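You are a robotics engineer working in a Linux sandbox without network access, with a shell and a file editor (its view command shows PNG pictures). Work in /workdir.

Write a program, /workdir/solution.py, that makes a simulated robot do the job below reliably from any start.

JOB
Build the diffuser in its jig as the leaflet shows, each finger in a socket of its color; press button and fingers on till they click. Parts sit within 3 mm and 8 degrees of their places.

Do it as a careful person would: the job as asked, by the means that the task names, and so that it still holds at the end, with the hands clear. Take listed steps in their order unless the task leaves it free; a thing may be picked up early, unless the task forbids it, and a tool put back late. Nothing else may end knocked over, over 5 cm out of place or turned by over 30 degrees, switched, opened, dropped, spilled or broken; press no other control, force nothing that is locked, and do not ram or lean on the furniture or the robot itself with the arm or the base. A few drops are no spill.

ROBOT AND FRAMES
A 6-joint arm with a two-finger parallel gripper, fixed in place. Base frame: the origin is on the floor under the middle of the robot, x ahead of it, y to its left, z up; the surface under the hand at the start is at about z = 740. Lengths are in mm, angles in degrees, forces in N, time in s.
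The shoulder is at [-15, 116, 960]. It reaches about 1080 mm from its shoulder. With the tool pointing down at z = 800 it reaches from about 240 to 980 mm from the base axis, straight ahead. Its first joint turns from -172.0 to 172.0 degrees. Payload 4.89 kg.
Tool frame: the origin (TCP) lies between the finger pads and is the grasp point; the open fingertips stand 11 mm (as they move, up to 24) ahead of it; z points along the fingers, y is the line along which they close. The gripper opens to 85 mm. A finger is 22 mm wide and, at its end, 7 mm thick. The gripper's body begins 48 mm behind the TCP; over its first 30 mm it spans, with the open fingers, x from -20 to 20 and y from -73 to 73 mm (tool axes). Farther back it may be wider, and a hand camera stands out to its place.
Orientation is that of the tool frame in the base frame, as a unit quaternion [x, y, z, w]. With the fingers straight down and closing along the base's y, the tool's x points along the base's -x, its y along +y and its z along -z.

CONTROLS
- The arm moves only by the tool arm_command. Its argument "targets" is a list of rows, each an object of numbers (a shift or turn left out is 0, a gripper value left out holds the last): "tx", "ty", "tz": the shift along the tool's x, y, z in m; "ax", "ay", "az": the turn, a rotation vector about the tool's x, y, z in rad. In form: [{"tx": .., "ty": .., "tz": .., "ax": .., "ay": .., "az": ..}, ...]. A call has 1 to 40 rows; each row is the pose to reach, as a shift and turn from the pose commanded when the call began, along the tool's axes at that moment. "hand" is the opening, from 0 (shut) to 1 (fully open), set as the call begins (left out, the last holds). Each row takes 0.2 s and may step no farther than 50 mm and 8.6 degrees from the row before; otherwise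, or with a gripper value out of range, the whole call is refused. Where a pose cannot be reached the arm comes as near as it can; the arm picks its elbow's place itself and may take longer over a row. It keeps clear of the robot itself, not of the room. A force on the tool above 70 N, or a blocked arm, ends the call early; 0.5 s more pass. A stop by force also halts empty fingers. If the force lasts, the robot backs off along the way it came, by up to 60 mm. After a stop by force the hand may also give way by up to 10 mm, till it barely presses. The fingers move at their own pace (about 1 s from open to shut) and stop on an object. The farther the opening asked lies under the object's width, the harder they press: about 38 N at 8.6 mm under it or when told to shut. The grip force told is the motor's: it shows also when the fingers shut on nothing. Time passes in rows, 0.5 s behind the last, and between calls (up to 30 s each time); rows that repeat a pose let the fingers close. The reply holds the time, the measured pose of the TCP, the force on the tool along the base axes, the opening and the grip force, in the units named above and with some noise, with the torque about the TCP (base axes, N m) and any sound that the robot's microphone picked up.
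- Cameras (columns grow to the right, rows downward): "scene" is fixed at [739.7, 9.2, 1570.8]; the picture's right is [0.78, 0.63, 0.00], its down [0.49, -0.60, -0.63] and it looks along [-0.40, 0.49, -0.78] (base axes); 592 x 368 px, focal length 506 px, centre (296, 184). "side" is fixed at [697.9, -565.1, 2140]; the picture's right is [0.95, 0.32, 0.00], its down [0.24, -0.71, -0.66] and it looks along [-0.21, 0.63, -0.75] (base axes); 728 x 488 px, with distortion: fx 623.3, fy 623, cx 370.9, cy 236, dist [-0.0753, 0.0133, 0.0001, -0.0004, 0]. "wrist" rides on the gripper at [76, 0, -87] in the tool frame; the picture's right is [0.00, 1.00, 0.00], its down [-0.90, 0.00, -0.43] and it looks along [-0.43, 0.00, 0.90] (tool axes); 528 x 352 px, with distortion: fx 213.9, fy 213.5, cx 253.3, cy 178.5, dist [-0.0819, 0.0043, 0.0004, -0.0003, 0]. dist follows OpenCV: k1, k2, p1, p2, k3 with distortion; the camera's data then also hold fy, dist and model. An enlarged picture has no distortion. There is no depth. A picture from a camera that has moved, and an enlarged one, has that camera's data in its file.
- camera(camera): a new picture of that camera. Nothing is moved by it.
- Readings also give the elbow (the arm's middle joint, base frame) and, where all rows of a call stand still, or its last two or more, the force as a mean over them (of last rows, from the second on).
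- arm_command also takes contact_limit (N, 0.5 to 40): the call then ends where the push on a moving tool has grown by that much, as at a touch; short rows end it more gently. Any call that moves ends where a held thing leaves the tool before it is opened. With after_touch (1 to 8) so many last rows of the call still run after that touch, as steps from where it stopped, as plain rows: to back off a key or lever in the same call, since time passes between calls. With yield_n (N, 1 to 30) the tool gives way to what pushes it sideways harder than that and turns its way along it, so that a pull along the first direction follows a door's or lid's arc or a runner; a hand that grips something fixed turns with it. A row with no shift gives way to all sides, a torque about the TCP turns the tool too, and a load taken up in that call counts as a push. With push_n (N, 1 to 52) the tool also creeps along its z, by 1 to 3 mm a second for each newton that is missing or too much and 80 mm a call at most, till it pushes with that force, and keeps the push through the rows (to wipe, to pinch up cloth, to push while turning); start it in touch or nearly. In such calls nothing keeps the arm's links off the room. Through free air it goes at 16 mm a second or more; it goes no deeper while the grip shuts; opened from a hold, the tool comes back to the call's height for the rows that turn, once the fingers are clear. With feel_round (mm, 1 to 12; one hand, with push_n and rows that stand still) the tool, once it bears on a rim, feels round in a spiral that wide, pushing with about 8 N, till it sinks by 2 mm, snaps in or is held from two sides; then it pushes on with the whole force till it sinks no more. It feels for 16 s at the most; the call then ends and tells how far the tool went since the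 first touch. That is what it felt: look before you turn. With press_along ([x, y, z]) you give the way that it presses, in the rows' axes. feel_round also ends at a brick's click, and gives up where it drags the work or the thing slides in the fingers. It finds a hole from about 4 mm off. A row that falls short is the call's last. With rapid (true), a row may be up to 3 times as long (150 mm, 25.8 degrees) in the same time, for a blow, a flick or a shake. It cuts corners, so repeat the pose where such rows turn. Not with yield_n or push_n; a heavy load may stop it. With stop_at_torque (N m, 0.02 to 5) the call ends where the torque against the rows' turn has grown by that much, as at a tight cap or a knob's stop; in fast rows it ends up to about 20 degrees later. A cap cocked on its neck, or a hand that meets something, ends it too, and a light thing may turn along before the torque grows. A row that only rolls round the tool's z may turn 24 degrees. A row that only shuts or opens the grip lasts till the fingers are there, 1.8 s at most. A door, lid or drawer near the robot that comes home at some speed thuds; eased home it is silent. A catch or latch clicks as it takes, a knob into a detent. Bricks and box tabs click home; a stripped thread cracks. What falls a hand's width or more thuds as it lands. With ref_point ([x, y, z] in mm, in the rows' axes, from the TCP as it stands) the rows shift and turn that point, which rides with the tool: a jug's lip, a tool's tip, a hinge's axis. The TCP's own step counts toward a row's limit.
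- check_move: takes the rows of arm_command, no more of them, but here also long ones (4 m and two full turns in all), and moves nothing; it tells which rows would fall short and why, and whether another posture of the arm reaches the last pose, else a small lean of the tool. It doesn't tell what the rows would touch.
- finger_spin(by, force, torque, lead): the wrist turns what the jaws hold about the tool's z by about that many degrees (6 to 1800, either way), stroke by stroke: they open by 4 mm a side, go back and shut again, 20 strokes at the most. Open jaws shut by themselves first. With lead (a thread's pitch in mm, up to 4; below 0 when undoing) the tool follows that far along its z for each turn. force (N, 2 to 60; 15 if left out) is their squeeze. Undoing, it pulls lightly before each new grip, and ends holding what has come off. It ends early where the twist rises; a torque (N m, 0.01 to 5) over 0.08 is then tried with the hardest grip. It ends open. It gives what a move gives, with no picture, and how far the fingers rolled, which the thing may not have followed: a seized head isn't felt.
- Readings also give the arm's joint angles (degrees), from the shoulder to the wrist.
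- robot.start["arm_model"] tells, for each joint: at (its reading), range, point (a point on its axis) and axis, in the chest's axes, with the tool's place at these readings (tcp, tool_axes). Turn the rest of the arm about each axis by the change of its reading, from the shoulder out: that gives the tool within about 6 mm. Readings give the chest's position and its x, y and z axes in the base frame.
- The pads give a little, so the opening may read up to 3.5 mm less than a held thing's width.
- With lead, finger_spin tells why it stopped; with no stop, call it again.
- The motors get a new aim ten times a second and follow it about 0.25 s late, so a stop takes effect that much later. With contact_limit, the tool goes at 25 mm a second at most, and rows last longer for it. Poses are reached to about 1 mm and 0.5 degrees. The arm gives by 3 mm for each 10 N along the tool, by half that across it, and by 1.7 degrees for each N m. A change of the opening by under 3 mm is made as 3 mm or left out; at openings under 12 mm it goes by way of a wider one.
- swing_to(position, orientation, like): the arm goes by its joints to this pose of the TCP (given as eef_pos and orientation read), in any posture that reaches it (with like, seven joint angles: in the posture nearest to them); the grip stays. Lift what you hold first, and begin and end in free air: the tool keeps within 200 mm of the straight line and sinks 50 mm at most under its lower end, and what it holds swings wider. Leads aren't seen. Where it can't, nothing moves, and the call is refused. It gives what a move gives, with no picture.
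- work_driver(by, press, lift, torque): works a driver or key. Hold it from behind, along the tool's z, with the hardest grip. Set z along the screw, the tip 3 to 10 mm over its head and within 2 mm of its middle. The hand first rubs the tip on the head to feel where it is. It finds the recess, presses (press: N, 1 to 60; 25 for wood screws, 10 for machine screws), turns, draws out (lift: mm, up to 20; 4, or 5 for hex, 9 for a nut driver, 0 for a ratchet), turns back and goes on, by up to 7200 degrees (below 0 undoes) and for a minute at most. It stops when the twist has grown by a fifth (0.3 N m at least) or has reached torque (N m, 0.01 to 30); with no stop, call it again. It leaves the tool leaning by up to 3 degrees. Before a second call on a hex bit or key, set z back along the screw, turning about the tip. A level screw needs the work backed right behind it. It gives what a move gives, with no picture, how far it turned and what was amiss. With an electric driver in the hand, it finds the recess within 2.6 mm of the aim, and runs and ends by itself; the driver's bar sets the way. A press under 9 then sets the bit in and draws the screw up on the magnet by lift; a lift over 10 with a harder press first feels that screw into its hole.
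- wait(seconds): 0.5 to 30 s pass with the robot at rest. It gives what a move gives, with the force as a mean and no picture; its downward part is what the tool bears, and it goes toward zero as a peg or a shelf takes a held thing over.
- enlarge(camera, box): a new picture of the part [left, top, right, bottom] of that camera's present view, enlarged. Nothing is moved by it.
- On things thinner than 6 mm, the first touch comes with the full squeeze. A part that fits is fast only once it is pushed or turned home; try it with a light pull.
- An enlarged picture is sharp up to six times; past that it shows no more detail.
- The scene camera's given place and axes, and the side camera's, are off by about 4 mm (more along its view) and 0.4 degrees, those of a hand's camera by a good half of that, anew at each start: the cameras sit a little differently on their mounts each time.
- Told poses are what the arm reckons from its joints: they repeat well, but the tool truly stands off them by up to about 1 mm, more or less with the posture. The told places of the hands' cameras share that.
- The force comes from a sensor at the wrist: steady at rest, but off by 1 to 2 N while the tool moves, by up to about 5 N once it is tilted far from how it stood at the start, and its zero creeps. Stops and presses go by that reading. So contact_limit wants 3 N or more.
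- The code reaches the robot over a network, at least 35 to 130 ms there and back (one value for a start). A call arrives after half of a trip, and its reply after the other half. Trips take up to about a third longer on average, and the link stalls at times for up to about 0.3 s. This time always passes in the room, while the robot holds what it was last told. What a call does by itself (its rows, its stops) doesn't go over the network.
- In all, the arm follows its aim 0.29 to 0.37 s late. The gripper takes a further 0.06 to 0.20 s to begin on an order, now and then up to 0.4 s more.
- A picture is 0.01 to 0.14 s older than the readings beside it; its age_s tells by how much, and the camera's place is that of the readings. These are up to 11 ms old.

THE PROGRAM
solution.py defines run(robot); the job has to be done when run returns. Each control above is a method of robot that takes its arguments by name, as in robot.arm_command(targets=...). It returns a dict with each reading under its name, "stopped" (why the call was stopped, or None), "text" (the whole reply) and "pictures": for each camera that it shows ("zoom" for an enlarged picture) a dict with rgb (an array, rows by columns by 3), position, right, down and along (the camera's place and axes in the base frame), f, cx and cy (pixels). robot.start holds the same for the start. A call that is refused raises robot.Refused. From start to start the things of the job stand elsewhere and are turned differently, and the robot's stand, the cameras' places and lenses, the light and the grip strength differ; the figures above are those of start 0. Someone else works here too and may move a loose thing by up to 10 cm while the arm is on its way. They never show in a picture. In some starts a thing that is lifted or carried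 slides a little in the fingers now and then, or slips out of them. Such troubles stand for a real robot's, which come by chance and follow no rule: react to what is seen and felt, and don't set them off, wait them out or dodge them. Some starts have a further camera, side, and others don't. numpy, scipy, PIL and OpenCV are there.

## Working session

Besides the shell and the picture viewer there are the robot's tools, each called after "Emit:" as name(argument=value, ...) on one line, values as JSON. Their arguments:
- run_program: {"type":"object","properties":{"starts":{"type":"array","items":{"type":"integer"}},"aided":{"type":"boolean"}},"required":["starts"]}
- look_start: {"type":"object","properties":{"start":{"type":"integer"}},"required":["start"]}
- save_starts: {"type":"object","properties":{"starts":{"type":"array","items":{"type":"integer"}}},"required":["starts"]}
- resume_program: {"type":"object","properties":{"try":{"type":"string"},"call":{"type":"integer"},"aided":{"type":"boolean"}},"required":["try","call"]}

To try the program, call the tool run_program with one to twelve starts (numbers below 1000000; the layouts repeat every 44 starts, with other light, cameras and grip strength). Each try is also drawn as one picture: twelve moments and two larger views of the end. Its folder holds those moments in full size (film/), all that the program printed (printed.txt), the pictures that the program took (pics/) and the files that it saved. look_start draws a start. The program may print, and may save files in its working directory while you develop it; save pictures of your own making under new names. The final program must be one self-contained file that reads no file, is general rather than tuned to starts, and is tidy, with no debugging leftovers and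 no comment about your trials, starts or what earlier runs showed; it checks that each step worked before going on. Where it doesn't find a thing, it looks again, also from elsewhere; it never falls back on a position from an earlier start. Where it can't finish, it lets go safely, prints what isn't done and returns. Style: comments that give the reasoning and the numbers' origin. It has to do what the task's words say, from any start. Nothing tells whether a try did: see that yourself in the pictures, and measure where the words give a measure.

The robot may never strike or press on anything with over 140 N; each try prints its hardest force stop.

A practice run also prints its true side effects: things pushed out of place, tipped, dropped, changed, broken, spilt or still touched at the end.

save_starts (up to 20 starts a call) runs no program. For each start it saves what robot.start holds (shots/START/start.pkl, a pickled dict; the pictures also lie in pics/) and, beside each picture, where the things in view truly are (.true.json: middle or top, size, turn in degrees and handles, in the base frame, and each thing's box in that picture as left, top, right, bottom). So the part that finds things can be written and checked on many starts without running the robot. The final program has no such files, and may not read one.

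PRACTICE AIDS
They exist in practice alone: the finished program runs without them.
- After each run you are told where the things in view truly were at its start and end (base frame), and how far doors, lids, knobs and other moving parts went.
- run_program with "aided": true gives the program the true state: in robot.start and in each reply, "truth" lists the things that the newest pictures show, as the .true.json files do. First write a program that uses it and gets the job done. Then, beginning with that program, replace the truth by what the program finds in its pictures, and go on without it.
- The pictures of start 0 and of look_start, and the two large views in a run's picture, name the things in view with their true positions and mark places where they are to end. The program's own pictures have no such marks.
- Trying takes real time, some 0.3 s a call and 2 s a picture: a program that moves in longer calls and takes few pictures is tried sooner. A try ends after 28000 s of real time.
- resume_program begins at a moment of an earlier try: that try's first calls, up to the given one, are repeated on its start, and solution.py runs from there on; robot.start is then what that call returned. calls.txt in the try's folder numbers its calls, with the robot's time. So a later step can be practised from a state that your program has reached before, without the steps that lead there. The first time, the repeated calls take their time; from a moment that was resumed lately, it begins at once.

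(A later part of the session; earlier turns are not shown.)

```bash
cd /workdir/dev; cat src/70_worker.py src/80_job.py
```

```text
# ------------------------------------------------ moving, looking, handling

# How far a held part's pose may have changed, along and about its own axes. The pads
# fix y; it can slide and pivot between them.
IN_HAND = (1.5, 0.3, 3.0, 0.3, 4.0, 0.1)
HOVER = 14.0        # free height under pads or part before a careful descent
TOUCH = 5.0         # N; the moving force reading is off by up to 2


class Worker:
    """The basic skills. Each raises Setback where it did not work."""

    def __init__(self, robot):
        self.robot = robot
        self.arm = Arm(robot)
        self.eyes = Eyes(robot, self.arm)
        self.bench = self.planner = None
        self.held = None        # the part in the hand, in tool coordinates
        self.grip = None        # how it was taken
        self.mirages = []       # things that looked like parts only from afar

    # -- moving

    def travel(self, goal):
        if goal is None:
            raise Setback("no pose with enough room")
        corners = self.planner.route(self.arm.pose, goal, self.arm.opening, self.held)
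        if corners is None:
            raise Setback("no clear way there")
        poses, last = [], self.arm.pose
        for corner in corners:
            if norm(corner.p - last.p) + abs(corner.yaw - last.yaw) + abs(corner.tilt - last.tilt) > 0.5:
                # The arm lags by 0.3 s, so it waits at each corner rather than cut it.
                poses += last.line_to(corner, 35 if self.held else 45) + [corner] * 2
                last = corner
        arrived = self.arm.send(poses + [goal])
        self.check_grip()
        if not arrived:
            raise Setback("the arm did not get where it was sent")

    def check_grip(self):
        if self.held and self.arm.width < self.arm.opening - 4:
            lost, self.held = self.held.carried_by(self.arm.tool), None
            lost.p[2] = self.bench.table
            self.bench.loose.append(lost)       # where to look first
            raise Setback(f"the {NAMES[lost.kind]} slipped out of the hand")

    # -- looking

    def find_station(self):
        """Finds the rack in the first pictures, or else by a look round from above."""
        views = [View(self.robot.start["pictures"][name], white=self.eyes.white)
                 for name in ("wrist", "scene", "side") if name in self.robot.start["pictures"]]
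        for view in itertools.chain(views, self.look_round()):
            rack = spot_rack(view, NOMINAL_TABLE, self.arm.linkage.base)
            if rack and self.calibrate(rack):
                return
        raise GiveUp("the station was not found")

    def look_round(self):
        base = self.arm.linkage.base
        first = bearing(self.arm.p - base)
        self.arm.slide(level(self.arm.p, NOMINAL_TABLE + 340), 45)
        for turned in (0, 25, 50, 25, 0, -25, -50):
            point = level(base + 560 * heading(first + turned), NOMINAL_TABLE + 340)
            goal = Pose(point, self.arm.linkage.homeward(point))
            self.arm.send(self.arm.pose.line_to(goal) + [goal] * 2)
            yield self.eyes.whole()

    def calibrate(self, rack):
        """Looks at the rack from three sides, near and far, and aslant for the depth."""
        self.bench = Bench(rack)
        self.planner = Planner(self.arm.linkage, self.bench)
        home, sightings = self.arm.linkage.homeward(rack.p), []
        for turned, tilt, distance in ((0, 0, 300), (90, 0, 300), (90, 0, 185), (90, -25, 220),
                                       (0, -30, 220), (0, 0, 190), (-90, 0, 185), (-90, 0, 300)):
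            pose = self.planner.gaze(rack.p + RACK_TOP * UP, distance, home + turned, tilt)
            if not self.planner.route(self.arm.pose, pose, self.arm.opening):
                continue
            self.travel(pose)
            view = self.eyes.patch(rack.p + RACK_TOP * UP, 80 if sightings else 125)
            if not sightings:
                rack = spot_rack(view, rack.p[2], self.arm.linkage.base)
                if rack is None:
                    return False
                self.eyes.balance(view, rack)
            sightings.append((view, self.eyes.sight_holes(view, rack)))
        if sum(len(sighted) >= 3 for _, sighted in sightings) < 5:
            return False
        rack, miss = self.eyes.calibrate(sightings, rack)
        self.bench = self.planner.bench = Bench(rack)
        return miss < 0.6

    def look_at(self, target, distance, radius, yaw=None):
        yaw = self.arm.pose.yaw if yaw is None else yaw
        self.travel(self.planner.lookout(target, distance, radius, self.arm.opening, yaw, self.held))

    def scan(self, centre, radius):
        """Brings the list of loose parts up to date round a point."""
        view = self.eyes.patch(centre, radius)
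        if view.shows(self.bench.station.place(np.array([(-120.0, 220, 0), (120, 220, 0)]))).all():
            self.bench.find_leaflet(view)
        self.bench.update(view, centre, 1.3 * radius)
        self.bench.loose = [part for part in self.bench.loose
                            if all(part.kind != ghost.kind or norm(part.p - ghost.p) > 8 for ghost in self.mirages)]

    def survey(self, places):
        for x, y in places:
            centre = self.bench.station.place(np.array([x, y, 0.0]))
            self.look_at(centre, 340, 20, self.arm.linkage.homeward(centre))
            self.scan(centre, 210)

    def measure(self, part):
        """The exact pose of a loose part from where the hand is, or None if it is no such part."""
        freedom = FLAT if part.kind == "plate" else STANDING if part.upright else LYING
        exact = track([self.eyes.close_up(part)], part, freedom)
        self.bench.loose.remove(part)
        if exact.match < 0.6:
            return None
        self.bench.loose.append(exact)
        return exact

    def locate(self, kind, prefer=None):
        """A fresh, exact pose of a loose part; someone may have moved it since it was last seen."""
        searches = iter(SEARCHES)
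        for _ in range(14):
            known = [part for part in self.bench.loose if part.kind == kind]
            if not known:
                self.mirages.clear()
                self.survey(next(searches, ()))
                continue
            target = level(middle_of(min(known, key=prefer) if prefer else known[0]), self.bench.table)
            self.look_at(target, 250, 50 if kind == "plate" else 24)
            self.scan(target, 130)
            for part in [part for part in self.bench.loose
                         if part.kind == kind and norm((middle_of(part) - target)[:2]) < 25]:
                exact = self.measure(part)
                if exact:
                    return exact
                self.mirages.append(part)
        raise GiveUp(f"no {NAMES[kind]} was found")

    def see_in_hand(self):
        """Measures how the part sits in the fingers now."""
        tool = self.arm.tool
        expected = self.held.carried_by(tool)
        view = self.eyes.close_up(expected)
        freedom = (1.5, 1.5, 3, 4, 4, 4) if expected.kind == "plate" else IN_HAND
        near, far = (track([view], expected, freedom, spans) for spans in ((1.5, 0.8, 0.6), (6, 3, 1.5, 0.8, 0.6)))
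        seen = far if far.match > near.match + 0.1 else near
        # A small change is as likely the picture's error as a real one.
        if seen.match > 0.5 and (norm(seen.p - expected.p) > 1.2 or norm(seen.axis - expected.axis) > 0.05):
            self.held = seen.seen_from(tool)

    # -- handling

    def pick(self, part, grip):
        if grip is None:
            raise Setback(f"there is no room to take the {NAMES[part.kind]}")
        arm = self.arm
        arm.set_hand(grip.opening)
        pad_end = grip.pose.p[2] - tip_drop(grip.width, grip.pose.tilt)
        hover = grip.pose.shifted((solid_points(part)[:, 2].max() + HOVER - pad_end) * UP)
        self.travel(hover)
        there = track([self.eyes.close_up(part)], part, STANDING if part.upright else LYING, (2.0, 1.0, 0.8))
        if there.match < 0.35 or norm(there.p - part.p) > 3:
            raise Setback(f"the {NAMES[part.kind]} is no longer where it was")
        if arm.feel(grip.pose.p, TOUCH) and arm.p[2] > grip.pose.p[2] + 1.5:
            arm.slide(hover.p)
            raise Setback(f"the hand touched something on its way to the {NAMES[part.kind]}")
        arm.centre_on(grip.pose.p)
        arm.set_hand(0)
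        if not -3.5 < arm.width - grip.width < 2.5:
            arm.set_hand(grip.opening)
            arm.slide(hover.p)
            raise Setback(f"the fingers did not close on the {NAMES[part.kind]}")
        self.bench.loose.remove(part)
        self.held, self.grip = between_pads(part.seen_from(arm.tool), grip.width), grip
        arm.slide(hover.p, 8)
        self.check_grip()

    def let_go(self, rise=35.0):
        """Opens just enough to come free and draws straight up. Gives the part as it was left."""
        part, self.held = self.held.carried_by(self.arm.tool), None
        self.arm.set_hand(self.arm.opening + 9)
        self.arm.slide(self.arm.pose.p + rise * UP)
        return part

    def lower(self, pose, above, below):
        """From above pose down to a touch, at most so far below it. Gives the height over pose."""
        self.travel(pose.shifted(above * UP))
        self.arm.feel(pose.p - below * UP, TOUCH - 1)
        self.check_grip()
        return self.arm.p[2] - pose.p[2]

    def set_aside(self):
        """Puts the held part down in the open, as it lay; a finger so that it can be upended."""
        planner, table, tilt = self.planner, self.bench.table, self.grip.pose.tilt
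        as_taken = self.held.carried_by(self.grip.pose.at(np.zeros(3)))
        height = -solid_points(as_taken)[:, 2].min()

        def laid(pose):
            part = self.held.carried_by(pose)
            return part if part.upright else lying_finger(part.kind, part.p, bearing(part.axis), table)

        def margin(pose):
            margins = [planner.working_margin(pose, self.arm.opening + 9)]
            if not as_taken.upright:
                margins.append(planner.working_margin(next(planner.upending_grips(laid(pose))).pose, 25) - 6)
            return min(margins)

        poses = (planner.holding(self.held, level(spot, table + height), self.arm.pose.yaw + turned, tilt)
                 for spot in planner.free_spots(self.held) for turned in sorted(range(-180, 180, 20), key=abs))
        if not as_taken.upright:    # with its tip toward the robot it is easiest to upend
            poses = (pose for pose in poses
                     if abs(wrap(bearing(laid(pose).axis) - self.arm.linkage.homeward(pose.p))) < 50)
        pose = planner.choose(poses, margin)
        if pose is None:
            raise GiveUp("there is no free place on the bench")
        self.lower(pose, 25, 1)
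        self.bench.loose.append(laid(pose))
        self.let_go()
        return self.bench.loose[-1]


# Places in the station's frame from which the bench is searched: both sides of the jig,
# before and behind; then the same in between, and farther out.
SEARCHES = [[(150, -190), (150, 50), (0, 115), (-130, 50), (-110, -190)],
            [(0, -300), (0, -110), (-170, -60), (-80, 120), (80, 120), (280, -40), (280, -280)]]


def between_pads(held, width):
    """A part as the closing pads leave it: centred, and a finger in line with them."""
    axis = held.axis
    if held.kind in FINGERS and width > 20:     # taken by its ends
        return held
    axis = np.array([axis[0], 0, axis[2]]) / np.hypot(axis[0], axis[2])
    side = np.array([0.0, 1.0, 0.0])
    R = held.R if held.kind == "plate" else np.c_[np.cross(side, axis), side, axis]
    return Thing(held.kind, held.p * [1, 0, 1], R)


# ------------------------------------------------------------------ the job

SEATING = 9.0       # N; enough to slide a chamfer into line
PRESS = 26.0        # N; button and fingers click home at under 20
# Where to try next if a part meets the rim of its hole: along the pads first, since they
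# fix the other direction. The chamfers take in 1.5 mm to each side.
TRIALS = [(0, 0), (2, 0), (-2, 0), (0, 2), (0, -2), (4, 0), (-4, 0)]


class Job(Worker):
    """The leaflet's steps."""

    def __init__(self, robot):
        super().__init__(robot)
        self.to_do = [(self.fit_on_post, kind, NAMES[kind]) for kind in ("baffle", "plate", "button")]
        self.to_do += [(self.fit_finger, socket, NAMES[socket_colour(socket)]) for socket in (0, 2, 4, 1, 3, 5)]

    def build(self):
        self.persist(self.find_station)
        self.persist(self.survey, SEARCHES[0])
        self.persist(self.look_into_bowl)
        while self.to_do:
            step, which, name = self.to_do[0]
            self.persist(step, which)
            print(f"{name} fitted")
            self.to_do.pop(0)

    def persist(self, step, *arguments):
        for _ in range(8):
            try:
                self.put_back()
                return step(*arguments)
            except Setback as setback:
                print(f"trying again: {setback}")
        raise GiveUp("a step failed eight times")

    def put_back(self):
        """Frees the hand: a finger taken from the rack goes back there, all else on the bench."""
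        if self.held and self.held.kind in FINGERS and self.held.carried_by(self.grip.pose).upright:
            self.stand_in_rack()
        elif self.held:
            self.set_aside()

    def withdraw(self):
        self.put_back()
        front = self.bench.station.place(np.array([0.0, -230.0, 280.0]))
        self.travel(self.planner.pose(front, self.arm.pose.yaw))

    # -- mating

    def push_in(self, aim, clicks):
        """Lowers the held part to aim, and presses on one that has to click."""
        arm = self.arm
        arm.clicked = False
        arm.feel(aim.p - 10 * UP, SEATING, 3)
        self.check_grip()
        if clicks and not arm.clicked:
            arm.feel(level(arm.pose.p, aim.p[2] - 20), PRESS, 1.5)
            self.check_grip()
        return arm.clicked if clicks else arm.p[2] < aim.p[2] + 10

    def mate(self, point, yaws, entry, enter):
        """Brings the held part's origin to point, upright.

        yaws gives the hand's possible headings. The part first meets its mate
        entry mm higher; enter does the last stretch and tells whether it went in.
        """
        def plan():
            poses = (self.planner.holding(self.held, point, yaw, upright_tilt(self.held)) for yaw in yaws())
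            pose = self.planner.choose(poses, lambda pose: self.planner.working_margin(
                pose.shifted(PEG * UP), self.arm.opening + 9, self.bench.bowl if entry > 30 else None))
            if pose is None:
                raise Setback(f"there is no room to fit the {NAMES[self.held.kind]}")
            return pose

        self.travel(plan().shifted((entry + HOVER) * UP))
        self.see_in_hand()
        pose = plan()
        if self.held.carried_by(pose).axis[2] < np.cos(np.radians(5)):
            raise Setback(f"the {NAMES[self.held.kind]} has turned in the fingers")
        for along, across in TRIALS:
            aim = pose.shifted(along * heading(pose.yaw) + across * heading(pose.yaw + 90))
            ready = aim.shifted((entry + 4) * UP)
            self.arm.send(self.arm.pose.line_to(ready, 8) + [ready] * 2)
            self.arm.centre_on(aim.p)
            self.check_grip()
            if enter(aim):
                return
            self.arm.slide(level(self.arm.pose.p, ready.p[2]))
        self.arm.slide(self.arm.pose.p + HOVER * UP)
        raise Setback(f"the {NAMES[self.held.kind]} did not go in")

    def yaws_near_home(self, angles):
        home = self.arm.linkage.homeward(self.bench.bowl.p)
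        return sorted(angles, key=lambda angle: abs(wrap(angle - home)))

    # -- checking

    def look_into_bowl(self, yaw=None):
        """Measures bowl and plate anew, as they are loose in the jig. Gives the picture."""
        bench = self.bench
        self.look_at(bench.bowl.p + RIM_TOP * UP, 190, 50, yaw)
        view = self.eyes.close_up(Thing("plate", bench.bowl.p + RIM_TOP * UP, np.eye(3)))
        bare = copy.deepcopy(view)
        for finger in bench.fitted("pink") + bench.fitted("teal"):
            bare.blank(solid_points(finger))
        bowl = track([bare], bench.bowl, STANDING)
        if bowl.match < 0.4:
            raise GiveUp("the bowl is not upright in its jig")
        bench.bowl = bowl
        for plate in bench.fitted("plate"):
            now = track([bare], plate, (3, 3, 0.5, 0.1, 0.1, 6))
            plate.p, plate.R, plate.match = now.p, now.R, now.match
        return view

    def socket(self, index):
        plate = self.bench.fitted("plate")[0]
        return Thing(socket_colour(index), plate.place(socket_offset(index) + PLATE_FACE * UP), plate.R)

    @staticmethod
    def at_its_place(view, home):
        """The task's measure is 3 mm and 8 degrees. A finger shows by covering its socket's dark mouth."""
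        if home.kind in FINGERS:
            mouth, ring = (np.nanmedian(tone(view.sample(view.project(home.place(lathe([(0, radius)])))[None]), home.kind))
                           for radius in (1.0, SOCKET_RING - 1))
            return mouth > 0.35 * ring
        seen = track([view], home, (2, 2, 0.1, 0.1, 0.1, 0.1) if home.kind == "button" else (3, 3, 9, 3, 3, 9))
        turned = wrap(bearing(seen.R[:, 0]) - bearing(home.R[:, 0]), 120) if home.kind == "plate" else 0
        return seen.match > 0.4 and norm(seen.p - home.p) < 3 and seen.axis[2] > np.cos(np.radians(8)) and abs(turned) < 8

    def confirm(self, home):
        part = copy.copy(home)
        self.bench.built.append(part)       # an obstacle from now on
        if not self.at_its_place(self.look_into_bowl(), home):
            self.bench.built.remove(part)
            raise Setback(f"the {NAMES[home.kind]} is not at its place")

    # -- the steps

    def fit_on_post(self, kind):
        """Baffle, plate and button are all taken by the hub and lowered over the post."""
        part = self.locate(kind)
        self.pick(part, self.planner.choose_grip(self.planner.upright_grips(part), part))
        # The leaflet's view from above has a pink socket toward the reader.
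        home = Thing(kind, self.bench.bowl.p + SEAT[kind] * UP, self.bench.station.R @ turn(-90 * UP))

        def yaws():
            if kind != "plate":
                return self.yaws_near_home(self.arm.linkage.homeward(home.p) + np.arange(0, 360, 30))
            now = self.held.carried_by(self.arm.pose)
            first = self.arm.pose.yaw + bearing(home.R[:, 0]) - bearing(now.R[:, 0])
            return self.yaws_near_home(first + np.arange(0, 360, 120))

        self.mate(home.p, yaws, POST_TOP - SEAT[kind], lambda aim: self.push_in(aim, kind == "button"))
        self.let_go(POST_TOP - SEAT[kind] + 20)
        self.confirm(home)

    def fit_finger(self, socket):
        """Takes a finger of the socket's colour through as many stages as it needs."""
        planner = self.planner

        def upending(finger):
            return planner.choose_grip(planner.upending_grips(finger), finger, 5.0)

        def shifting(finger):
            return planner.choose_grip(planner.shifting_grips(finger), finger, 0.5)

        def effort(finger):
            return 0 if finger.upright else 1 if upending(finger) else 2 if shifting(finger) else 3

        for _ in range(6):
            finger = self.locate(socket_colour(socket), effort)
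            if finger.upright:
                self.pick(finger, planner.choose_grip(planner.upright_grips(finger, (0,)), finger))
                return self.plug_in(socket)
            if upending(finger):
                self.pick(finger, upending(finger))
                self.stand_in_rack()
            else:
                self.pick(finger, shifting(finger))
                self.set_aside()
        raise Setback("the finger would not stand in the rack")

    def stand_in_rack(self):
        planner, arm = self.planner, self.arm
        tilt = upright_tilt(self.held)
        holes = [hole for hole in self.bench.holes
                 if all(distance_to(part, hole) > 30 for part in self.bench.loose if part.p[2] > hole[2] - 2)]
        options = ((hole, arm.pose.yaw + turned) for turned in sorted(range(-180, 180, 15), key=abs) for hole in holes)
        best = planner.choose(options, lambda option: planner.working_margin(
            planner.holding(self.held, option[0] + 14 * UP, option[1], tilt), arm.opening + 9) - 6)
        if best is None:
            self.set_aside()
            raise Setback("there is no room at the rack")
        hole, yaw = best

        rack_top = []

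        def touch_down(point):
            arm.feel(point, SEATING, 2)
            self.check_grip()
            return arm.p[2]

        def enter(aim):
            """A leaning pad's corner meets the rack first; the finger drops the rest of the way."""
            ready, corner = arm.pose.p, hole[2] - aim.p[2] + tip_drop(14, aim.tilt)
            depth = touch_down(aim.p - UP)
            if depth < aim.p[2] + min(max(corner, 0) + 2, PEG - 2.5):
                return True
            # The camera looks along the finger here and cannot tell how far it has slid down.
            # So the stop is compared with one on the bare rack, halfway to the rack's middle.
            if not rack_top:
                aside = ready + 0.5 * level(self.bench.rack.p - hole, 0) * 30 / norm((self.bench.rack.p - hole)[:2])
                above = 8 * UP
                arm.send(arm.pose.line_to(arm.pose.at(ready + above), 8) + [arm.pose.at(aside + above)] * 3)
                rack_top.append(touch_down(level(aside, aim.p[2] - 1)))
                arm.send(arm.pose.line_to(arm.pose.at(aside + above), 8) + [arm.pose.at(ready + above)] * 3)
                depth = touch_down(level(ready, aim.p[2] - 1))
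            return depth < rack_top[0] - 2.5

        self.mate(hole, lambda: [yaw], PEG, enter)
        self.bench.loose.append(Thing(self.let_go(45).kind, hole, np.eye(3)))

    def plug_in(self, socket):
        plate = self.bench.fitted("plate")[0]
        # The pads close along the circle of sockets, where they pass between the neighbours.
        outward = bearing(plate.R @ socket_offset(socket))
        yaws = self.yaws_near_home([outward, outward + 180])
        self.look_into_bowl(self.planner.pose(plate.p, yaws[0]).yaw)
        home = self.socket(socket)
        self.mate(home.p, lambda: yaws, PEG, lambda aim: self.push_in(aim, True))
        self.let_go(45)
        self.confirm(home)


def run(robot):
    job = Job(robot)
    try:
        job.build()
    except (Setback, GiveUp, robot.Refused) as reason:
        print(f"Stopped: {reason}. Not fitted: {', '.join(name for _, _, name in job.to_do)}.")
    try:
        if job.bench:
            job.withdraw()
    except (Setback, GiveUp, robot.Refused) as reason:
        print(f"Could not withdraw: {reason}.")
```

```bash
cd /workdir/dev; cat wrap.py load.py lg t11.py t4.py t7.py drops.py; ls ../ ../tries 2>/dev/null | head -60
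```

```text
# ---- development logging only
import pickle, builtins, traceback
np.set_printoptions(suppress=True, precision=2, linewidth=250)
_LOG = open('log.txt', 'w'); _S = {'n': 0, 'truth': [], 'job': None, 'pic': None}
def _log(*a):
    j = _S['job']; builtins.print(f"[{_S['n']:3d} {j.arm.reading['time'] if j else 0:6.1f}]", *a, file=_LOG, flush=True)
def print(*a):
    _log('PRINT', *a)
    if not str(a[0]).endswith('fitted'): builtins.print(_S['n'], *a)
class _Robot:
    def __init__(s, r): s.r = r; s.start = r.start; s.Refused = r.Refused
    def __getattr__(s, name):
        def call(**kw):
            r = getattr(s.r, name)(**kw); _S['n'] += 1
            if r.get('pictures'):
                _S['truth'] = r.get('truth', []); pic = list(r['pictures'].values())[0]; j = _S['job']
                pickle.dump(dict(pic, position=pic['position'] - np.mean(j.eyes.offsets + [pic['position'] - j.arm.tool.place(CAMERA_AT)], 0), rgb=cv2.imencode('.png', np.asarray(pic['rgb']))[1], tool=(j.arm.tool.p, j.arm.tool.R), width=j.arm.width, mount=j.eyes.mount, white=j.eyes.white, truth=_S['truth']), open(f"p{_S['n']:03d}.pkl", 'wb'))
            if name == 'arm_command':
                extra = [l[:110] for l in r['text'].splitlines() if l.split(':')[0] not in ('time', 'eef_pos', 'orientation', 'contact_force', 'mean force', 'moment', 'gripper_width', 'finger_force', 'joint angles', 'elbow', 'chest position', 'chest axes') and not l.startswith('joints allow')]
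                if extra or len(kw) > 1: _log('    .', {k: round(v, 2) for k, v in kw.items() if k != 'targets'}, r['eef_pos'], 'F', r['contact_force'], 'w', r['gripper_width'], r['finger_force'], [e.split(':')[0] if 'changed by' in e else e for e in extra])
            return r
        return call
def _fmt(x):
    if isinstance(x, Thing): return f"<{x.kind} {x.p} ax{x.axis} x{bearing(x.R[:,0]):.0f} m{x.match:.2f}>"
    if isinstance(x, Pose): return f"P({x.p} {x.yaw:.0f} {x.tilt:.1f})"
    if isinstance(x, Grip): return f"G({_fmt(x.pose)} {x.width:.0f} {x.opening:.0f})"
    return '' if callable(x) else str(x)
_NAME = dict(NAMES, button='center button')
def _truth(t):
    mid = t.place(UP * {'pink': 13.8, 'teal': 8.35, 'baffle': 12.5, 'plate': 11, 'button': 8.7, 'bowl': 56}[t.kind])
    c = [x for x in _S['truth'] if x['name'] == _NAME.get(t.kind, 'diffuser bowl')]
    if not c: return ''
    x = min(c, key=lambda x: norm(mid - x['centre'])); return f"true-own {(x['centre'] - mid).round(1)} tilt {x['tilt']} yaw {x['yaw']}"
def _wrap(cls, name, after=None):
    f = getattr(cls, name)
    def g(self, *a, **k):
        if not after: _log(name, *map(_fmt, a))
        r = f(self, *a, **k)
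        if after: after(self, r, *a)
        return r
    setattr(cls, name, g)
for _n in ('pick', 'set_aside', 'survey', 'let_go'): _wrap(Worker, _n)
for _n in ('fit_on_post', 'fit_finger', 'stand_in_rack', 'plug_in', 'push_in'): _wrap(Job, _n)
_track = track
def track(views, guess, freedom, *a, **k):
    t = _track(views, guess, freedom, *a, **k)
    if guess.kind != 'hole': _log('  track', _fmt(t), 'd', guess.own(t.p).round(1), 'dax', (t.axis @ guess.R)[:2], _truth(t))
    return t
def _state(self, r, *a):
    b = self.bench; _log('  loose', [(p.kind, *b.station.own(middle_of(p))[:2].round().astype(int).tolist()) for p in b.loose])
    pickle.dump(dict(args=a, rack=(b.rack.p, b.rack.R), loose=[(p.kind, p.p, p.R) for p in b.loose], built=[(p.kind, p.p, p.R) for p in b.built]), open(f"s{_S['n']:03d}.pkl", 'wb'))
_wrap(Worker, 'scan', _state)
_wrap(Eyes, 'calibrate', lambda s, r, *a: _log('calib', s.mount, _fmt(r[0]), r[1], s.white))
_wrap(Arm, 'centre_on', lambda s, r, p: _log('    centred', (s.p - p)[:2]))
_aip = Job.at_its_place
def _aip2(view, home):
    r = _aip(view, home)
    if home.kind in FINGERS: _log('  mouth/ring', [round(float(np.nanmedian(tone(view.sample(view.project(home.place(lathe([(0, radius)])))[None]), home.kind))), 2) for radius in (1.0, SOCKET_RING - 1)], r, _truth(home))
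    return r
Job.at_its_place = staticmethod(_aip2)
_init = Job.__init__
def _init2(self, robot):
    _init(self, robot); _S['job'] = self
Job.__init__ = _init2
_run = run
def run(robot):
    try: _run(_Robot(robot))
    except Exception: builtins.print(traceback.format_exc()[-1200:])
import glob
for _f in sorted(glob.glob('/workdir/dev/src/*.py'))+['/workdir/dev/dbg.py']: exec(compile(open(_f).read(),_f,'exec'))
import time
def truth_of(i):
    th={}
    for f in glob.glob(f'/workdir/shots/{i}/pics/*.true.json'):
        for t in json.load(open(f))['things']: th[(t['name'],tuple(t['centre']))]=t
    return list(th.values())
KIND={v:k for k,v in NAMES.items()}; KIND['center button']='button'
def true_thing(t):
    k=KIND[t['name']]; c=np.array(t['centre'],float)
    if k in FINGERS:
        mid=(FINGER_TOP[k]-8)/2
        if t['tilt']<30: return Thing(k,c-mid*UP,np.eye(3))
        a=t['yaw']+TIPOFF; return lying_finger(k,c-mid*heading(a),a,740.)
    return Thing(k,level(c,740),turn((t['yaw']+30)*UP))
TIPOFF=0
def bowl_of(th):
    for n,o in (('diffuser bowl',[0,0,0]),('lamp lens',[277,-97,0]),('red gift box lid flap',[6,333,0])):
        for t in th:
            if t['name']==n: return level(np.array(t['centre'])+o,740)
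def scene(i,rng=None):
    s=pickle.load(open(f'/workdir/shots/{i}/start.pkl','rb')); th=truth_of(i); B=bowl_of(th)
    if B is None: B=level({4:(526,626),8:(526,555),9:(456,696),13:(562,590),16:(491,590)}[i],740)
    R=turn(-45*UP); b=Bench(Thing('rack',B-R@JIG_FROM_RACK,R))
    for t in th:
        if t['name'] in KIND:
            t=dict(t)
            if rng is not None: t['yaw']=rng.uniform(0,360)
            b.loose.append(true_thing(t))
    return s,b,Planner(Linkage(s),b)
def build(b,n):
    b.built=[Thing(k,b.bowl.p+SEAT[k]*UP,turn(225*UP)) for k in ('baffle','plate','button')]
    b.built+=[Thing(socket_colour(k),b.built[1].place(socket_offset(k)+8*UP),np.eye(3)) for k in (0,2,4,1,3,5)[:n]]
def pic(run,n):
    d=pickle.load(open(glob.glob(f'/workdir/runs/{run:03d}_start*/p{n:03d}.pkl')[0] if isinstance(run,int) else f'/workdir/runs/{run}/p{n:03d}.pkl','rb')); d['rgb']=cv2.imdecode(d['rgb'],1)
    v=View(d,d['mount'],d['white']); v.tool=Thing('tool',*d['tool']); v.width=d['width']; v.truth=d['truth']; return v
def state(run,n=None):
    fs=sorted(glob.glob(f'/workdir/runs/{run}/s[0-9]*.pkl')); f=fs[-1] if n is None else [f for f in fs if int(f[-7:-4])<=n][-1]
    d=pickle.load(open(f,'rb')); b=Bench(Thing('rack',*d['rack'])); b.loose=[Thing(*x) for x in d['loose']]; b.built=[Thing(*x) for x in d.get('built',[])]; return b
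def ortho(v,b,us,vs,h=0,step=1.):
    u,w=np.meshgrid(np.arange(*us,step),np.arange(vs[1],vs[0],-step)); P=b.station.place(np.stack([u,w,0*u+h],-1))
    return (np.nan_to_num(v.sample(v.project(P)))*200).clip(0,255).astype(np.uint8)
def raw(v,g=200): return (np.nan_to_num(v.rgb)*g).clip(0,255).astype(np.uint8)
#!/bin/sh
awk -F'[][]' -v a=$2 -v b=$3 '{split($2,x," "); if (x[1]>=a && x[1]<=b) print}' /workdir/runs/$1/log.txt | grep -v centred | sed 's/  */ /g' | cut -c1-${4:-190}
# recall / false alarms of spot() over all scan pictures of aided runs
exec(open('/workdir/dev/load.py').read())
import collections
st=collections.Counter(); ims=[]
for d in sorted(glob.glob('../runs/0[0-9][0-9]_start*')):
    run=os.path.basename(d)
    if int(run[:3])<int(sys.argv[1]): continue
    for f in sorted(glob.glob(d+'/s[0-9]*.pkl')):
        n=int(f[-7:-4])
        if n>int(sys.argv[2]) or not os.path.exists(f'{d}/p{n:03d}.pkl'): continue
        v=pic(run,n); b=state(run,n); b.built=[]
        if not v.truth: continue
        c=v.p+v.R[:,2]*(b.table-v.p[2])/v.R[2,2]; half=min(273,(v.p[2]-b.table)*(.8 if v.p[2]-b.table>300 else .68))
        a=pickle.load(open(f,'rb')).get('args')
        if a: c,half=a[0],1.3*a[1]
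        found=b.spot(v,c,half)
        T=[(KIND[t['name']],np.array(t['centre'])) for t in v.truth if t['name'] in KIND]
        def crop(p): ims.append(cv2.resize((np.nan_to_num(v.from_above(level(p,b.table+7),40,1.)[0])*230).clip(0,255).astype(np.uint8),None,fx=2,fy=2))
        for k,p in T:
            if p[2]>775: continue
            pts=p+lathe([(0,{'plate':60,'baffle':25}.get(k,22))])
            if not(b.in_sight(v,pts).all() and (abs(pts-c)[:,:2]<half).all()): continue
            ok=any(x.kind==k and norm((middle_of(x)-p)[:2])<8 for x in found); st[k,'hit' if ok else 'miss']+=1
            if not ok: print('miss',run,n,k,b.station.own(p).round()); crop(p)
        for x in found:
            if not any(k==x.kind and norm((middle_of(x)-p)[:2])<12 for k,p in T): st[x.kind,'false']+=1; print('false',run,n,x.kind,b.station.own(x.p).round()); crop(x.p)
print(sorted(st.items()))
if ims: show(grid(ims[:40],8))
exec(open('/workdir/dev/load.py').read())
import collections
rng=np.random.default_rng(0); C=collections.Counter()
for i in range(20):
    for rep in range(6):
        s,b,P=scene(i,rng); b.loose=[p for p in b.loose if p.kind in FINGERS]; b.foot=(rng.uniform(-.09,.09),185)
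        for f in b.loose:
            if f.upright or b.room(solid_points(f),f)<1: continue
            build(b,5)
            g=P.choose_grip(P.upending_grips(f),f,5)
            if g: C['direct']+=1; continue
            g=P.choose_grip(P.shifting_grips(f),f)
            if g is None:
                C['none']+=1; r=[]
                for nb in (3,0):
                    b.built=b.built[:nb]; r.append(P.choose_grip(P.shifting_grips(f),f) is not None)
                print(i,'none',b.station.own(middle_of(f))[:2].round(),round(wrap(bearing(f.axis)+45)),round(norm((f.p-P.linkage.base)[:2])),r)
            else: C['end' if g.width>20 else 'askew' if g.opening>25 else 'side', g.pose.tilt]+=1
print(C)
exec(open('/workdir/dev/load.py').read())
import collections
rng=np.random.default_rng(1); C=collections.Counter(); pts=[]
for k in range(900):
    i=rng.integers(20); s,b,P=scene(i,rng); b.loose=[]; b.foot=(rng.uniform(-.09,.09),185); build(b,0)
    c=FINGERS[k%2]; m=b.station.place(np.array([rng.uniform(-200,260),rng.uniform(-140,135),0])); a=rng.uniform(0,360)
    f=lying_finger(c,m-10*heading(a),a,740.)
    if b.room(solid_points(f))<2 or norm(m-b.bowl.p)<90: continue
    b.loose=[f]; C['n']+=1
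    if P.choose_grip(P.shifting_grips(f),f) is None:
        best=max(P.working_margin(g.pose,g.opening,f) for g in P.shifting_grips(f))
        print(i,c,b.station.own(m)[:2].round(),round(wrap(a+45)),round(norm((f.p-P.linkage.base)[:2])),round(best,1))
print(C)
exec(open('/workdir/dev/load.py').read())
import re
for d in sorted(glob.glob('../runs/0[0-9][0-9]_start*')):
    run=os.path.basename(d)
    if int(run[:3])<int(sys.argv[1]): continue
    L=open(d+'/log.txt').read().splitlines(); b=state(run)
    for k,l in enumerate(L):
        if 'slipped out' in l and 'PRINT' in l:
            n=int(l[1:4]); j=max(i for i in range(k) if '] pick <' in L[i]); st=[x for x in L[j:k] if re.search(r'\] (stand_in_rack|plug_in|set_aside|push_in)',x)]
            last=[x for x in L[j:k] if '    . ' in x][-1]; p=np.array(eval(re.search(r'\} (\[.*?\])',last).group(1)))
            kind=L[j].split('<')[1].split()[0]; pk=np.array(re.search(r'\[([^\]]*)\]',L[j].split('<')[1]).group(1).split(),float)
            print(run,n,kind,'picked',b.station.own(pk).round(),st[-1][12:27] if st else '','hand',b.station.own(p).round(),last[last.index(' w '):][:60])
            ps=sorted(int(f[-7:-4]) for f in glob.glob(d+'/p[0-9]*.pkl'))
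            before=[t['centre'] for m in ps if m<n for t in pic(run,m).truth] if 0 else []
            seen={}
            for m in [m for m in ps if m>n][:3]:
                for t in pic(run,m).truth:
                    if KIND.get(t['name'])==kind and norm(np.array(t['centre'])[:2]-p[:2])<130: seen[tuple(b.station.own(np.array(t['centre'])).round())]=t['tilt']
            print('     ->',{tuple(map(int,k)):v for k,v in seen.items()})
../:
dev
pics
runs
shots
solution.py
start0
```

View /workdir/start0/pics/000_scene.png

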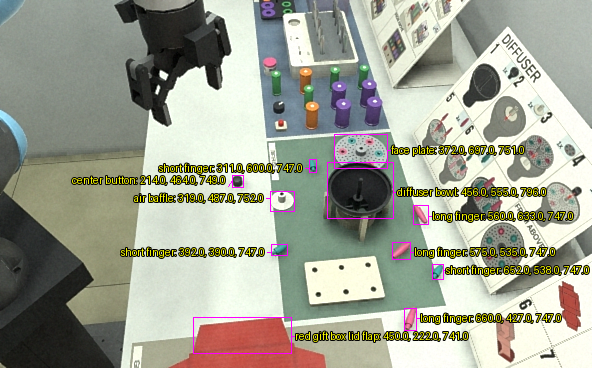

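```bash
cd /workdir/dev; cat dbg.py; ls ../runs; ls ../runs/011_start1 | head -20; ./lg 011_start1 100 260 170
```

```text
import json,pickle,glob,os,sys
def loadpic(f):
    if f.endswith('.pkl'): return pickle.load(open(f,'rb'))
    d=json.load(open(f[:-4]+'.json')); d['rgb']=cv2.imread(f)[:,:,::-1]; return d
def draw(view,things,span=.8,gain=170,k=2):
    im=cv2.resize((np.nan_to_num(view.rgb)*gain).clip(0,255).astype(np.uint8),None,fx=k,fy=k,interpolation=cv2.INTER_CUBIC)
    for t in things:
        own,n,seen,sc,real,_=find_edges(view,t,span)
        for u,s,r in zip(view.project(t.place(own)),seen,real):
            cv2.circle(im,tuple(np.rint(u*k-.5).astype(int)),1,(255,255,0),-1)
            if r: cv2.circle(im,tuple(np.rint(s*k-.5).astype(int)),1,(0,0,255),-1)
    return im
def show(im,f='/workdir/dev/m.png'): cv2.imwrite(f,np.nan_to_num(im)[:,:,::-1].clip(0,255).astype(np.uint8))
def grid(ims,n):
    H=max(i.shape[0] for i in ims); W=max(i.shape[1] for i in ims)
    o=np.zeros((H*((len(ims)+n-1)//n),W*n,3),np.uint8)
    for k,i in enumerate(ims): o[k//n*H:k//n*H+i.shape[0],k%n*W:k%n*W+i.shape[1]]=i
    return o
np.set_printoptions(suppress=True,linewidth=200,precision=2)
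002_start1
003_start7
004_start7
005_start7
006_start7
007_start7
008_start7
009_start11
009_start2
010_start0
011_start0
011_start1
011_start16
011_start5
012_start11
012_start16
012_start2
012_start3
012_start4
012_start5
012_start6
012_start8
013_start8
calls.txt
film
film.png
log.txt
p002.pkl
p004.pkl
p006.pkl
p008.pkl
p010.pkl
p012.pkl
p014.pkl
p016.pkl
p018.pkl
p020.pkl
p022.pkl
p024.pkl
p026.pkl
p028.pkl
p030.pkl
p031.pkl
[100 149.0] . {'hand': 0.29} [607.5, 385.9, 900.4] F [-0.1, 0.5, -1.0] w 26.0 0.0 []
[102 152.6] track <pink [577.97 359.5 752.16] ax[-0. -0. 1.] x-0 m1.00> d [-0.1 -0.1 -0. ] dax [-0. -0.] true-own [1. 0.5 0. ] tilt 0 yaw 39.0
[103 152.6] . {'contact_limit': 5.0} [578.2, 360.4, 779.3] F [0.0, 0.1, -0.3] w 26.0 0.2 []
[107 158.7] . {'hand': 0.0} [577.6, 359.7, 779.2] F [-0.2, -0.5, -0.3] w 13.6 21.7 []
[108 162.1] plug_in 0
[110 165.1] track <bowl [524.48 554.13 740.31] ax[-0. -0. 1.] x-45 m1.00> d [-0. 0. 0.] dax [ 0. -0.] true-own [ 1.5 0.9 -0.3] tilt 0 yaw -45.0
[110 165.1] track <plate [524.32 554.74 819.69] ax[0. 0. 1.] x-135 m1.00> d [-0. -0. 0.1] dax [-0. 0.] true-own [ 1.7 0.3 -0.7] tilt 0 yaw -45.0
[112 167.9] track <pink [495.7 526.8 849.8] ax[0.01 0.01 1. ] x45 m0.82> d [-0.1 0.1 -0.3] dax [0.01 0. ] true-own [1.2 1.1 0.4] tilt 0 yaw 58.0
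[112 167.9] track <pink [495.79 526.87 849.72] ax[0. 0.01 1. ] x45 m0.82> d [ 0. 0.1 -0.3] dax [0.01 0. ] true-own [1.2 1.1 0.5] tilt 0 yaw 58.0
[113 169.5] push_in P([495.76 526.22 854.76] 225 0.1) True
[114 169.5] . {'contact_limit': 9.0} [495.7, 526.4, 856.0] F [0.7, 0.1, 0.7] w 13.6 22.3 ['stopped in row 7']
[115 171.6] . {'contact_limit': 26.0} [496.5, 526.7, 850.8] F [0.6, 0.7, 3.8] w 13.6 21.8 ['heard: snap', 'stopped in row 15']
[115 175.1] let_go 45
[116 175.1] . {'hand': 0.27} [495.7, 526.5, 850.5] F [-1.4, 1.3, 2.8] w 22.4 0.1 []
[119 180.2] track <bowl [525.68 554.81 740.33] ax[-0. -0. 1.] x-45 m0.95> d [0.4 1.3 0. ] dax [-0. -0.] true-own [ 1.3 1.2 -0.3] tilt 0 yaw -45.0
[119 180.2] track <plate [525.71 554.44 819.62] ax[ 0. -0. 1.] x-136 m1.00> d [-0.8 1.2 -0.1] dax [0. 0.] true-own [ 1.3 0.6 -0.6] tilt 0 yaw -46.0
[119 180.2] mouth/ring [0.54, 0.28] True true-own [2. 0.5 0.5] tilt 0 yaw 57.0
[119 180.2] PRINT long finger fitted
[119 180.2] fit_finger 2
[121 182.5] loose [('pink', -26, -124), ('teal', -115, -197), ('teal', 30, -166), ('pink', 110, 67), ('teal', 233, 110)]
[122 182.5] track <pink [649.27 512.54 748.08] ax[ 0.01 1. -0.09] x-90 m0.95> d [0. 0.3 1. ] dax [ 0. -0.01] true-own [1.6 0.7 0.1] tilt 95 yaw 24.0
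[122 182.5] pick <pink [649.27 512.54 748.08] ax[ 0.01 1. -0.09] x-90 m0.95> G(P([649.29 515.14 767.52] 270 -22.0) 14 24)
[123 182.5] . {'hand': np.float64(0.28)} [676.2, 554.7, 898.9] F [-0.4, 0.0, -0.4] w 22.8 0.0 []
[125 187.1] track <pink [649.47 512.36 748.1 ] ax[ 0.01 1. -0.09] x-90 m1.00> d [-0. -0.2 -0.2] dax [0. 0.] true-own [1.5 0.9 0.1] tilt 95 yaw 24.0
[126 187.1] . {'contact_limit': 5.0} [648.9, 515.3, 766.1] F [0.5, 0.4, 0.6] w 22.8 0.1 []
[127 189.1] . {'hand': 0.0} [648.8, 515.3, 766.3] F [0.2, 0.3, 1.6] w 14.0 21.9 []
[128 192.1] set_aside
[130 198.7] . {'contact_limit': 4.0} [345.1, 378.6, 784.0] F [0.4, -0.5, 0.8] w 14.0 22.3 []
[130 200.6] let_go
[131 200.6] . {'hand': 0.27} [345.1, 378.6, 784.0] F [0.3, -0.6, 1.0] w 22.8 0.0 []
[134 205.2] loose [('teal', 233, 110), ('pink', -12, -251), ('pink', -29, -131), ('teal', 31, -166), ('teal', -114, -198)]
[135 205.2] track <pink [351.85 390.07 748.22] ax[-0.96 -0.28 -0.09] x20 m0.94> d [ 0. 0.8 -0.6] dax [ 0. -0.06] true-own [ 1.3 0.8 -0. ] tilt 95 yaw 105.0
[135 205.2] pick <pink [351.85 390.07 748.22] ax[-0.96 -0.28 -0.09] x20 m0.94> G(P([331.21 384.02 766.46] 196 -42.0) 14 25)
[136 205.2] . {'hand': 0.29} [296.3, 370.6, 898.9] F [0.1, 0.7, -1.1] w 26.0 0.0 []
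[138 213.8] track <pink [352. 390.56 748.23] ax[-0.96 -0.28 -0.09] x20 m0.98> d [ 0. -0.4 -0.3] dax [-0. -0.] true-own [ 1.2 0.3 -0. ] tilt 95 yaw 105.0
[139 213.8] . {'contact_limit': 5.0} [330.8, 384.2, 765.2] F [0.0, 2.0, 0.2] w 26.0 0.2 []
[140 215.8] . {'hand': 0.0} [330.7, 384.2, 765.2] F [-0.3, 2.7, 0.2] w 13.6 21.8 []
[141 218.8] stand_in_rack
[143 223.7] track <pink [578.75 359.97 773.44] ax[-0.04 -0.01 1. ] x16 m0.69> d [ 0.3 -0. 0.5] dax [-0.04 -0. ] true-own [-2.2 -0.8 -5.2] tilt 2 yaw 119.0
[143 223.7] track <pink [576.18 359.12 774.51] ax[0.06 0.02 1. ] x16 m0.85> d [-2.4 -0.1 1.6] dax [ 0.06 -0. ] true-own [-1. -0.3 -6.3] tilt 2 yaw 119.0
[146 226.5] . {'contact_limit': 9.0} [597.8, 365.5, 786.1] F [-0.8, -0.9, 0.7] w 13.2 21.5 ['stopped in row 4']
[149 230.2] . {'contact_limit': 9.0} [596.0, 365.2, 785.6] F [-0.4, -0.9, 0.9] w 13.2 22.2 ['stopped in row 4']
[153 235.1] . {'contact_limit': 9.0} [600.6, 366.8, 785.4] F [0.3, -0.4, 1.9] w 13.2 22.0 ['stopped in row 4']
[157 239.9] . {'contact_limit': 9.0} [598.1, 363.6, 785.8] F [-0.1, 0.1, 1.8] w 13.2 22.1 ['stopped in row 4']
[161 244.8] . {'contact_limit': 9.0} [597.3, 367.5, 785.8] F [0.0, -2.6, 2.1] w 13.2 22.1 ['stopped in row 4']
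[166 250.8] . {'contact_limit': 9.0} [593.5, 364.4, 786.0] F [-1.4, -1.2, 1.7] w 13.2 21.8 ['stopped in row 4']
[169 254.8] . {'contact_limit': 9.0} [601.8, 366.8, 784.8] F [0.9, 0.2, 2.3] w 13.2 21.6 ['stopped in row 4']
[171 258.5] PRINT trying again: the long finger did not go in
[171 258.5] set_aside
[173 263.3] . {'contact_limit': 4.0} [327.6, 372.8, 785.8] F [0.4, 1.8, -1.3] w 13.2 21.9 []
[173 265.2] let_go
[174 265.2] . {'hand': 0.27} [327.6, 372.8, 785.8] F [0.4, 1.9, -1.5] w 22.8 0.1 []
[175 268.0] fit_finger 2
[177 270.6] loose [('teal', 233, 110), ('pink', -29, -131), ('teal', 31, -166), ('pink', -12, -269), ('teal', -115, -197)]
[178 270.6] track <pink [338.49 377.52 748.17] ax[-0.95 -0.3 -0.09] x20 m0.96> d [0. 0.6 0.1] dax [ 0. -0.04] true-own [1.6 0.6 0. ] tilt 95 yaw 106.0
[178 270.6] pick <pink [338.49 377.52 748.17] ax[-0.95 -0.3 -0.09] x20 m0.96> G(P([317.97 371.08 766.41] 197 -42.0) 14 25)
[179 270.6] . {'hand': 0.29} [371.9, 386.0, 899.6] F [0.4, 0.3, -0.8] w 26.0 0.0 []
[181 275.6] track <pink [338.35 377.52 748.15] ax[-0.95 -0.3 -0.09] x20 m0.98> d [ 0. -0. 0.1] dax [-0. 0.] true-own [1.8 0.6 0.1] tilt 95 yaw 106.0
[182 275.6] . {'contact_limit': 5.0} [317.6, 371.0, 766.0] F [0.7, 1.9, -0.7] w 26.0 0.1 []
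[183 277.6] . {'hand': 0.0} [317.6, 371.1, 766.0] F [0.6, 1.8, -0.5] w 13.6 21.5 []
[184 280.6] stand_in_rack
[186 285.6] track <pink [577.27 359.42 773.87] ax[0.02 0. 1. ] x18 m1.00> d [-0.7 -0.2 0.2] dax [ 0.02 -0. ] true-own [ 0.4 0.5 -1.7] tilt 0 yaw 120.0
[186 285.6] track <pink [577.27 359.41 773.85] ax[0.02 0. 1. ] x18 m1.00> d [-0.7 -0.3 0.2] dax [ 0.02 -0. ] true-own [ 0.4 0.5 -1.7] tilt 0 yaw 120.0
[190 289.4] . {'contact_limit': 9.0} [597.0, 365.7, 781.6] F [-0.9, -0.3, 1.3] w 13.6 21.6 ['stopped in row 5']
[193 293.4] . {'contact_limit': 9.0} [595.3, 364.7, 781.5] F [-0.4, -1.0, 0.8] w 13.6 21.2 ['stopped in row 5']
[196 297.4] . {'contact_limit': 9.0} [598.7, 366.3, 775.1] F [-0.2, -0.6, 0.8] w 13.6 21.4 ['stopped in row 7']
[196 299.7] let_go 45
[197 299.7] . {'hand': 0.27} [598.7, 366.3, 775.1] F [-0.6, -0.8, 0.4] w 22.8 0.1 []
[200 305.3] loose [('teal', 233, 110), ('pink', -29, -131), ('teal', 31, -166), ('teal', -115, -197), ('pink', 176, -100)]
[201 305.3] track <pink [578.63 359.36 752.16] ax[0. 0. 1.] x-0 m0.98> d [ 0.4 -0.6 0. ] dax [0. 0.] true-own [1.4 0.6 0. ] tilt 0 yaw 120.0
[201 305.3] pick <pink [578.63 359.36 752.16] ax[0. 0. 1.] x-0 m0.98> G(P([578.63 359.36 779.24] 207 0.0) 14 25)
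[202 305.3] . {'hand': 0.29} [615.6, 371.8, 900.5] F [-0.1, 0.8, -1.4] w 25.6 0.1 []
[204 309.0] track <pink [578.51 359.11 752.16] ax[-0. -0. 1.] x-0 m1.00> d [-0.1 -0.2 0. ] dax [-0. -0.] true-own [1.5 0.9 0. ] tilt 0 yaw 120.0
[205 309.0] . {'contact_limit': 5.0} [579.2, 359.6, 779.0] F [-1.2, 0.5, -0.4] w 25.6 0.1 []
[209 315.1] . {'hand': 0.0} [579.3, 359.7, 778.9] F [-0.9, 1.4, -0.1] w 14.0 21.6 []
[210 318.5] plug_in 2
[212 321.2] track <bowl [525.6 554.96 740.39] ax[-0. -0. 1.] x-45 m0.98> d [-0.2 0. 0.1] dax [-0. -0.] true-own [ 1.4 1.1 -0.4] tilt 0 yaw -45.0
[212 321.2] track <plate [525.72 554.29 819.75] ax[ 0. -0. 1.] x-136 m1.00> d [0.1 0.1 0.1] dax [ 0. -0.] true-own [ 1.3 0.7 -0.8] tilt 0 yaw -46.0
[214 323.6] track <pink [564.55 543. 849.44] ax[ 0. -0. 1.] x-16 m0.42> d [ 0.5 -0.2 0.1] dax [ 0. -0.] true-own [ 1.4 0. -0.2] tilt 0 yaw 77.0
[214 323.6] track <pink [564.55 543.01 849.4 ] ax[ 0.01 -0. 1. ] x-16 m0.44> d [ 0.5 -0.2 0. ] dax [ 0.01 -0. ] true-own [ 1.3 0. -0.2] tilt 0 yaw 77.0
[215 325.3] push_in P([564.95 543.25 854.47] 164 0.1) True
[216 325.3] . {'contact_limit': 9.0} [565.2, 543.3, 855.5] F [0.3, 0.9, 0.7] w 14.0 21.0 ['stopped in row 8']
[217 327.4] . {'contact_limit': 26.0} [565.1, 543.8, 850.7] F [0.4, -0.3, 3.2] w 14.0 21.3 ['heard: snap', 'stopped in row 15']
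[217 330.9] let_go 45
[218 330.9] . {'hand': 0.27} [565.0, 543.8, 851.0] F [0.1, 0.2, -0.6] w 22.8 0.0 []
[221 336.3] track <bowl [524.58 554.55 740.45] ax[-0. -0. 1.] x-45 m1.00> d [-0.4 -1. 0.1] dax [-0. -0.] true-own [ 1.5 0.5 -0.4] tilt 0 yaw -45.0
[221 336.3] track <plate [525.19 554.17 819.73] ax[ 0. -0. 1.] x-137 m1.00> d [ 0.5 -0.3 -0. ] dax [0. 0.] true-own [ 1.8 0.8 -0.7] tilt 0 yaw -47.0
[221 336.3] mouth/ring [0.29, 0.33] True true-own [ 0.8 -0.4 -0.5] tilt 0 yaw 78.0
[221 336.3] PRINT long finger fitted
[221 336.3] fit_finger 4
[223 338.7] loose [('teal', 233, 110), ('pink', -29, -130), ('teal', 30, -167), ('teal', -115, -197)]
[224 338.7] track <pink [414.63 471.49 748.16] ax[-0.19 0.98 -0.09] x-80 m0.99> d [-0. 0.1 0.2] dax [0. 0.02] true-own [1. 1. 0.] tilt 95 yaw -172.0
[224 338.7] pick <pink [414.63 471.49 748.16] ax[-0.19 0.98 -0.09] x-80 m0.99> G(P([414.63 471.49 766.25] 281 -6.0) 14 21)
[225 338.7] . {'hand': np.float64(0.25)} [448.8, 473.0, 898.8] F [0.0, 0.5, -0.4] w 22.8 0.1 []
[227 344.9] track <pink [414.56 471.61 748.17] ax[-0.19 0.98 -0.09] x-80 m1.00> d [-0. 0.1 0.1] dax [-0. 0.] true-own [1.1 0.9 0. ] tilt 95 yaw -172.0
[228 344.9] . {'contact_limit': 5.0} [414.6, 471.7, 764.8] F [-0.4, 0.8, -0.9] w 22.8 0.0 []
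[229 346.9] . {'hand': 0.0} [414.7, 471.7, 765.0] F [0.1, 1.2, 0.0] w 13.6 21.7 []
[230 349.9] set_aside
[232 354.5] . {'contact_limit': 4.0} [347.4, 378.8, 781.2] F [-0.3, -0.4, -0.2] w 13.6 21.4 []
[232 356.4] let_go
[233 356.4] . {'hand': 0.27} [347.4, 378.8, 781.2] F [-0.4, -0.3, 0.0] w 22.8 0.2 []
[236 361.0] loose [('teal', 233, 110), ('pink', -4, -257), ('teal', 30, -167), ('teal', -115, -199)]
[237 361.0] track <pink [352.9 376.44 748.17] ax[-1. -0.01 -0.09] x0 m0.93> d [ 0. 0. -0.1] dax [0. 0.01] true-own [1.8 0.7 0. ] tilt 95 yaw -92.0
[237 361.0] pick <pink [352.9 376.44 748.17] ax[-1. -0.01 -0.09] x0 m0.93> G(P([331.39 376.15 766.41] 181 -42.0) 14 25)
[238 361.0] . {'hand': 0.29} [295.7, 377.6, 898.5] F [0.0, 0.5, -1.1] w 25.6 0.0 []
[240 369.0] track <pink [353.74 376.51 748.25] ax[-1. -0.01 -0.09] x0 m0.98> d [-0. -0.1 -0.8] dax [0. 0.] true-own [ 1. 0.7 -0. ] tilt 95 yaw -92.0
[241 369.0] . {'contact_limit': 5.0} [330.9, 375.6, 765.1] F [-0.5, 2.2, -2.3] w 25.6 0.1 []
[244 373.2] . {'hand': 0.0} [331.7, 376.0, 765.3] F [-0.4, 2.7, -0.7] w 13.6 22.4 []
[245 376.2] stand_in_rack
[247 381.2] track <pink [576.81 359.66 772.47] ax[ 0.02 -0. 1. ] x1 m0.90> d [-1.3 -0.5 -0.5] dax [ 0.01 -0. ] true-own [ 0.9 0.4 -1.3] tilt 1 yaw -54.0
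[247 381.2] track <pink [576.81 359.66 772.46] ax[ 0.02 -0. 1. ] x1 m0.87> d [-1.3 -0.5 -0.5] dax [ 0.01 -0. ] true-own [ 0.9 0.4 -1.3] tilt 1 yaw -54.0
[249 382.8] . {'contact_limit': 9.0} [598.0, 361.0, 775.4] F [-0.7, -0.7, 2.6] w 13.6 21.6 ['stopped in row 7']
[249 384.9] let_go 45
[250 384.9] . {'hand': 0.27} [597.9, 361.0, 775.4] F [-0.9, -0.8, 1.5] w 22.8 0.2 []
[253 390.5] loose [('teal', 233, 110), ('teal', 30, -167), ('teal', -115, -199), ('pink', 176, -100)]
[254 390.5] track <pink [577.79 359.47 752.16] ax[-0. 0. 1.] x-0 m1.00> d [-0.5 -0.5 0. ] dax [-0. 0.] true-own [1.2 0.5 0. ] tilt 0 yaw -55.0
[254 390.5] pick <pink [577.79 359.47 752.16] ax[-0. 0. 1.] x-0 m1.00> G(P([577.79 359.47 779.24] 207 0.0) 14 25)
[255 390.5] . {'hand': 0.29} [616.8, 360.2, 900.2] F [-0.1, 0.9, -1.2] w 26.0 0.0 []
[257 394.5] track <pink [577.91 359.35 752.16] ax[-0. -0. 1.] x-0 m1.00> d [ 0.1 -0.1 0. ] dax [-0. -0.] true-own [1.1 0.6 0. ] tilt 0 yaw -55.0
[258 394.5] . {'contact_limit': 5.0} [578.2, 359.7, 779.1] F [-0.3, -0.1, -0.3] w 25.6 0.0 []
[259 397.3] . {'hand': 0.0} [577.5, 359.2, 779.0] F [0.1, 0.5, -0.3] w 14.0 22.1 []
[260 400.7] plug_in 4
```

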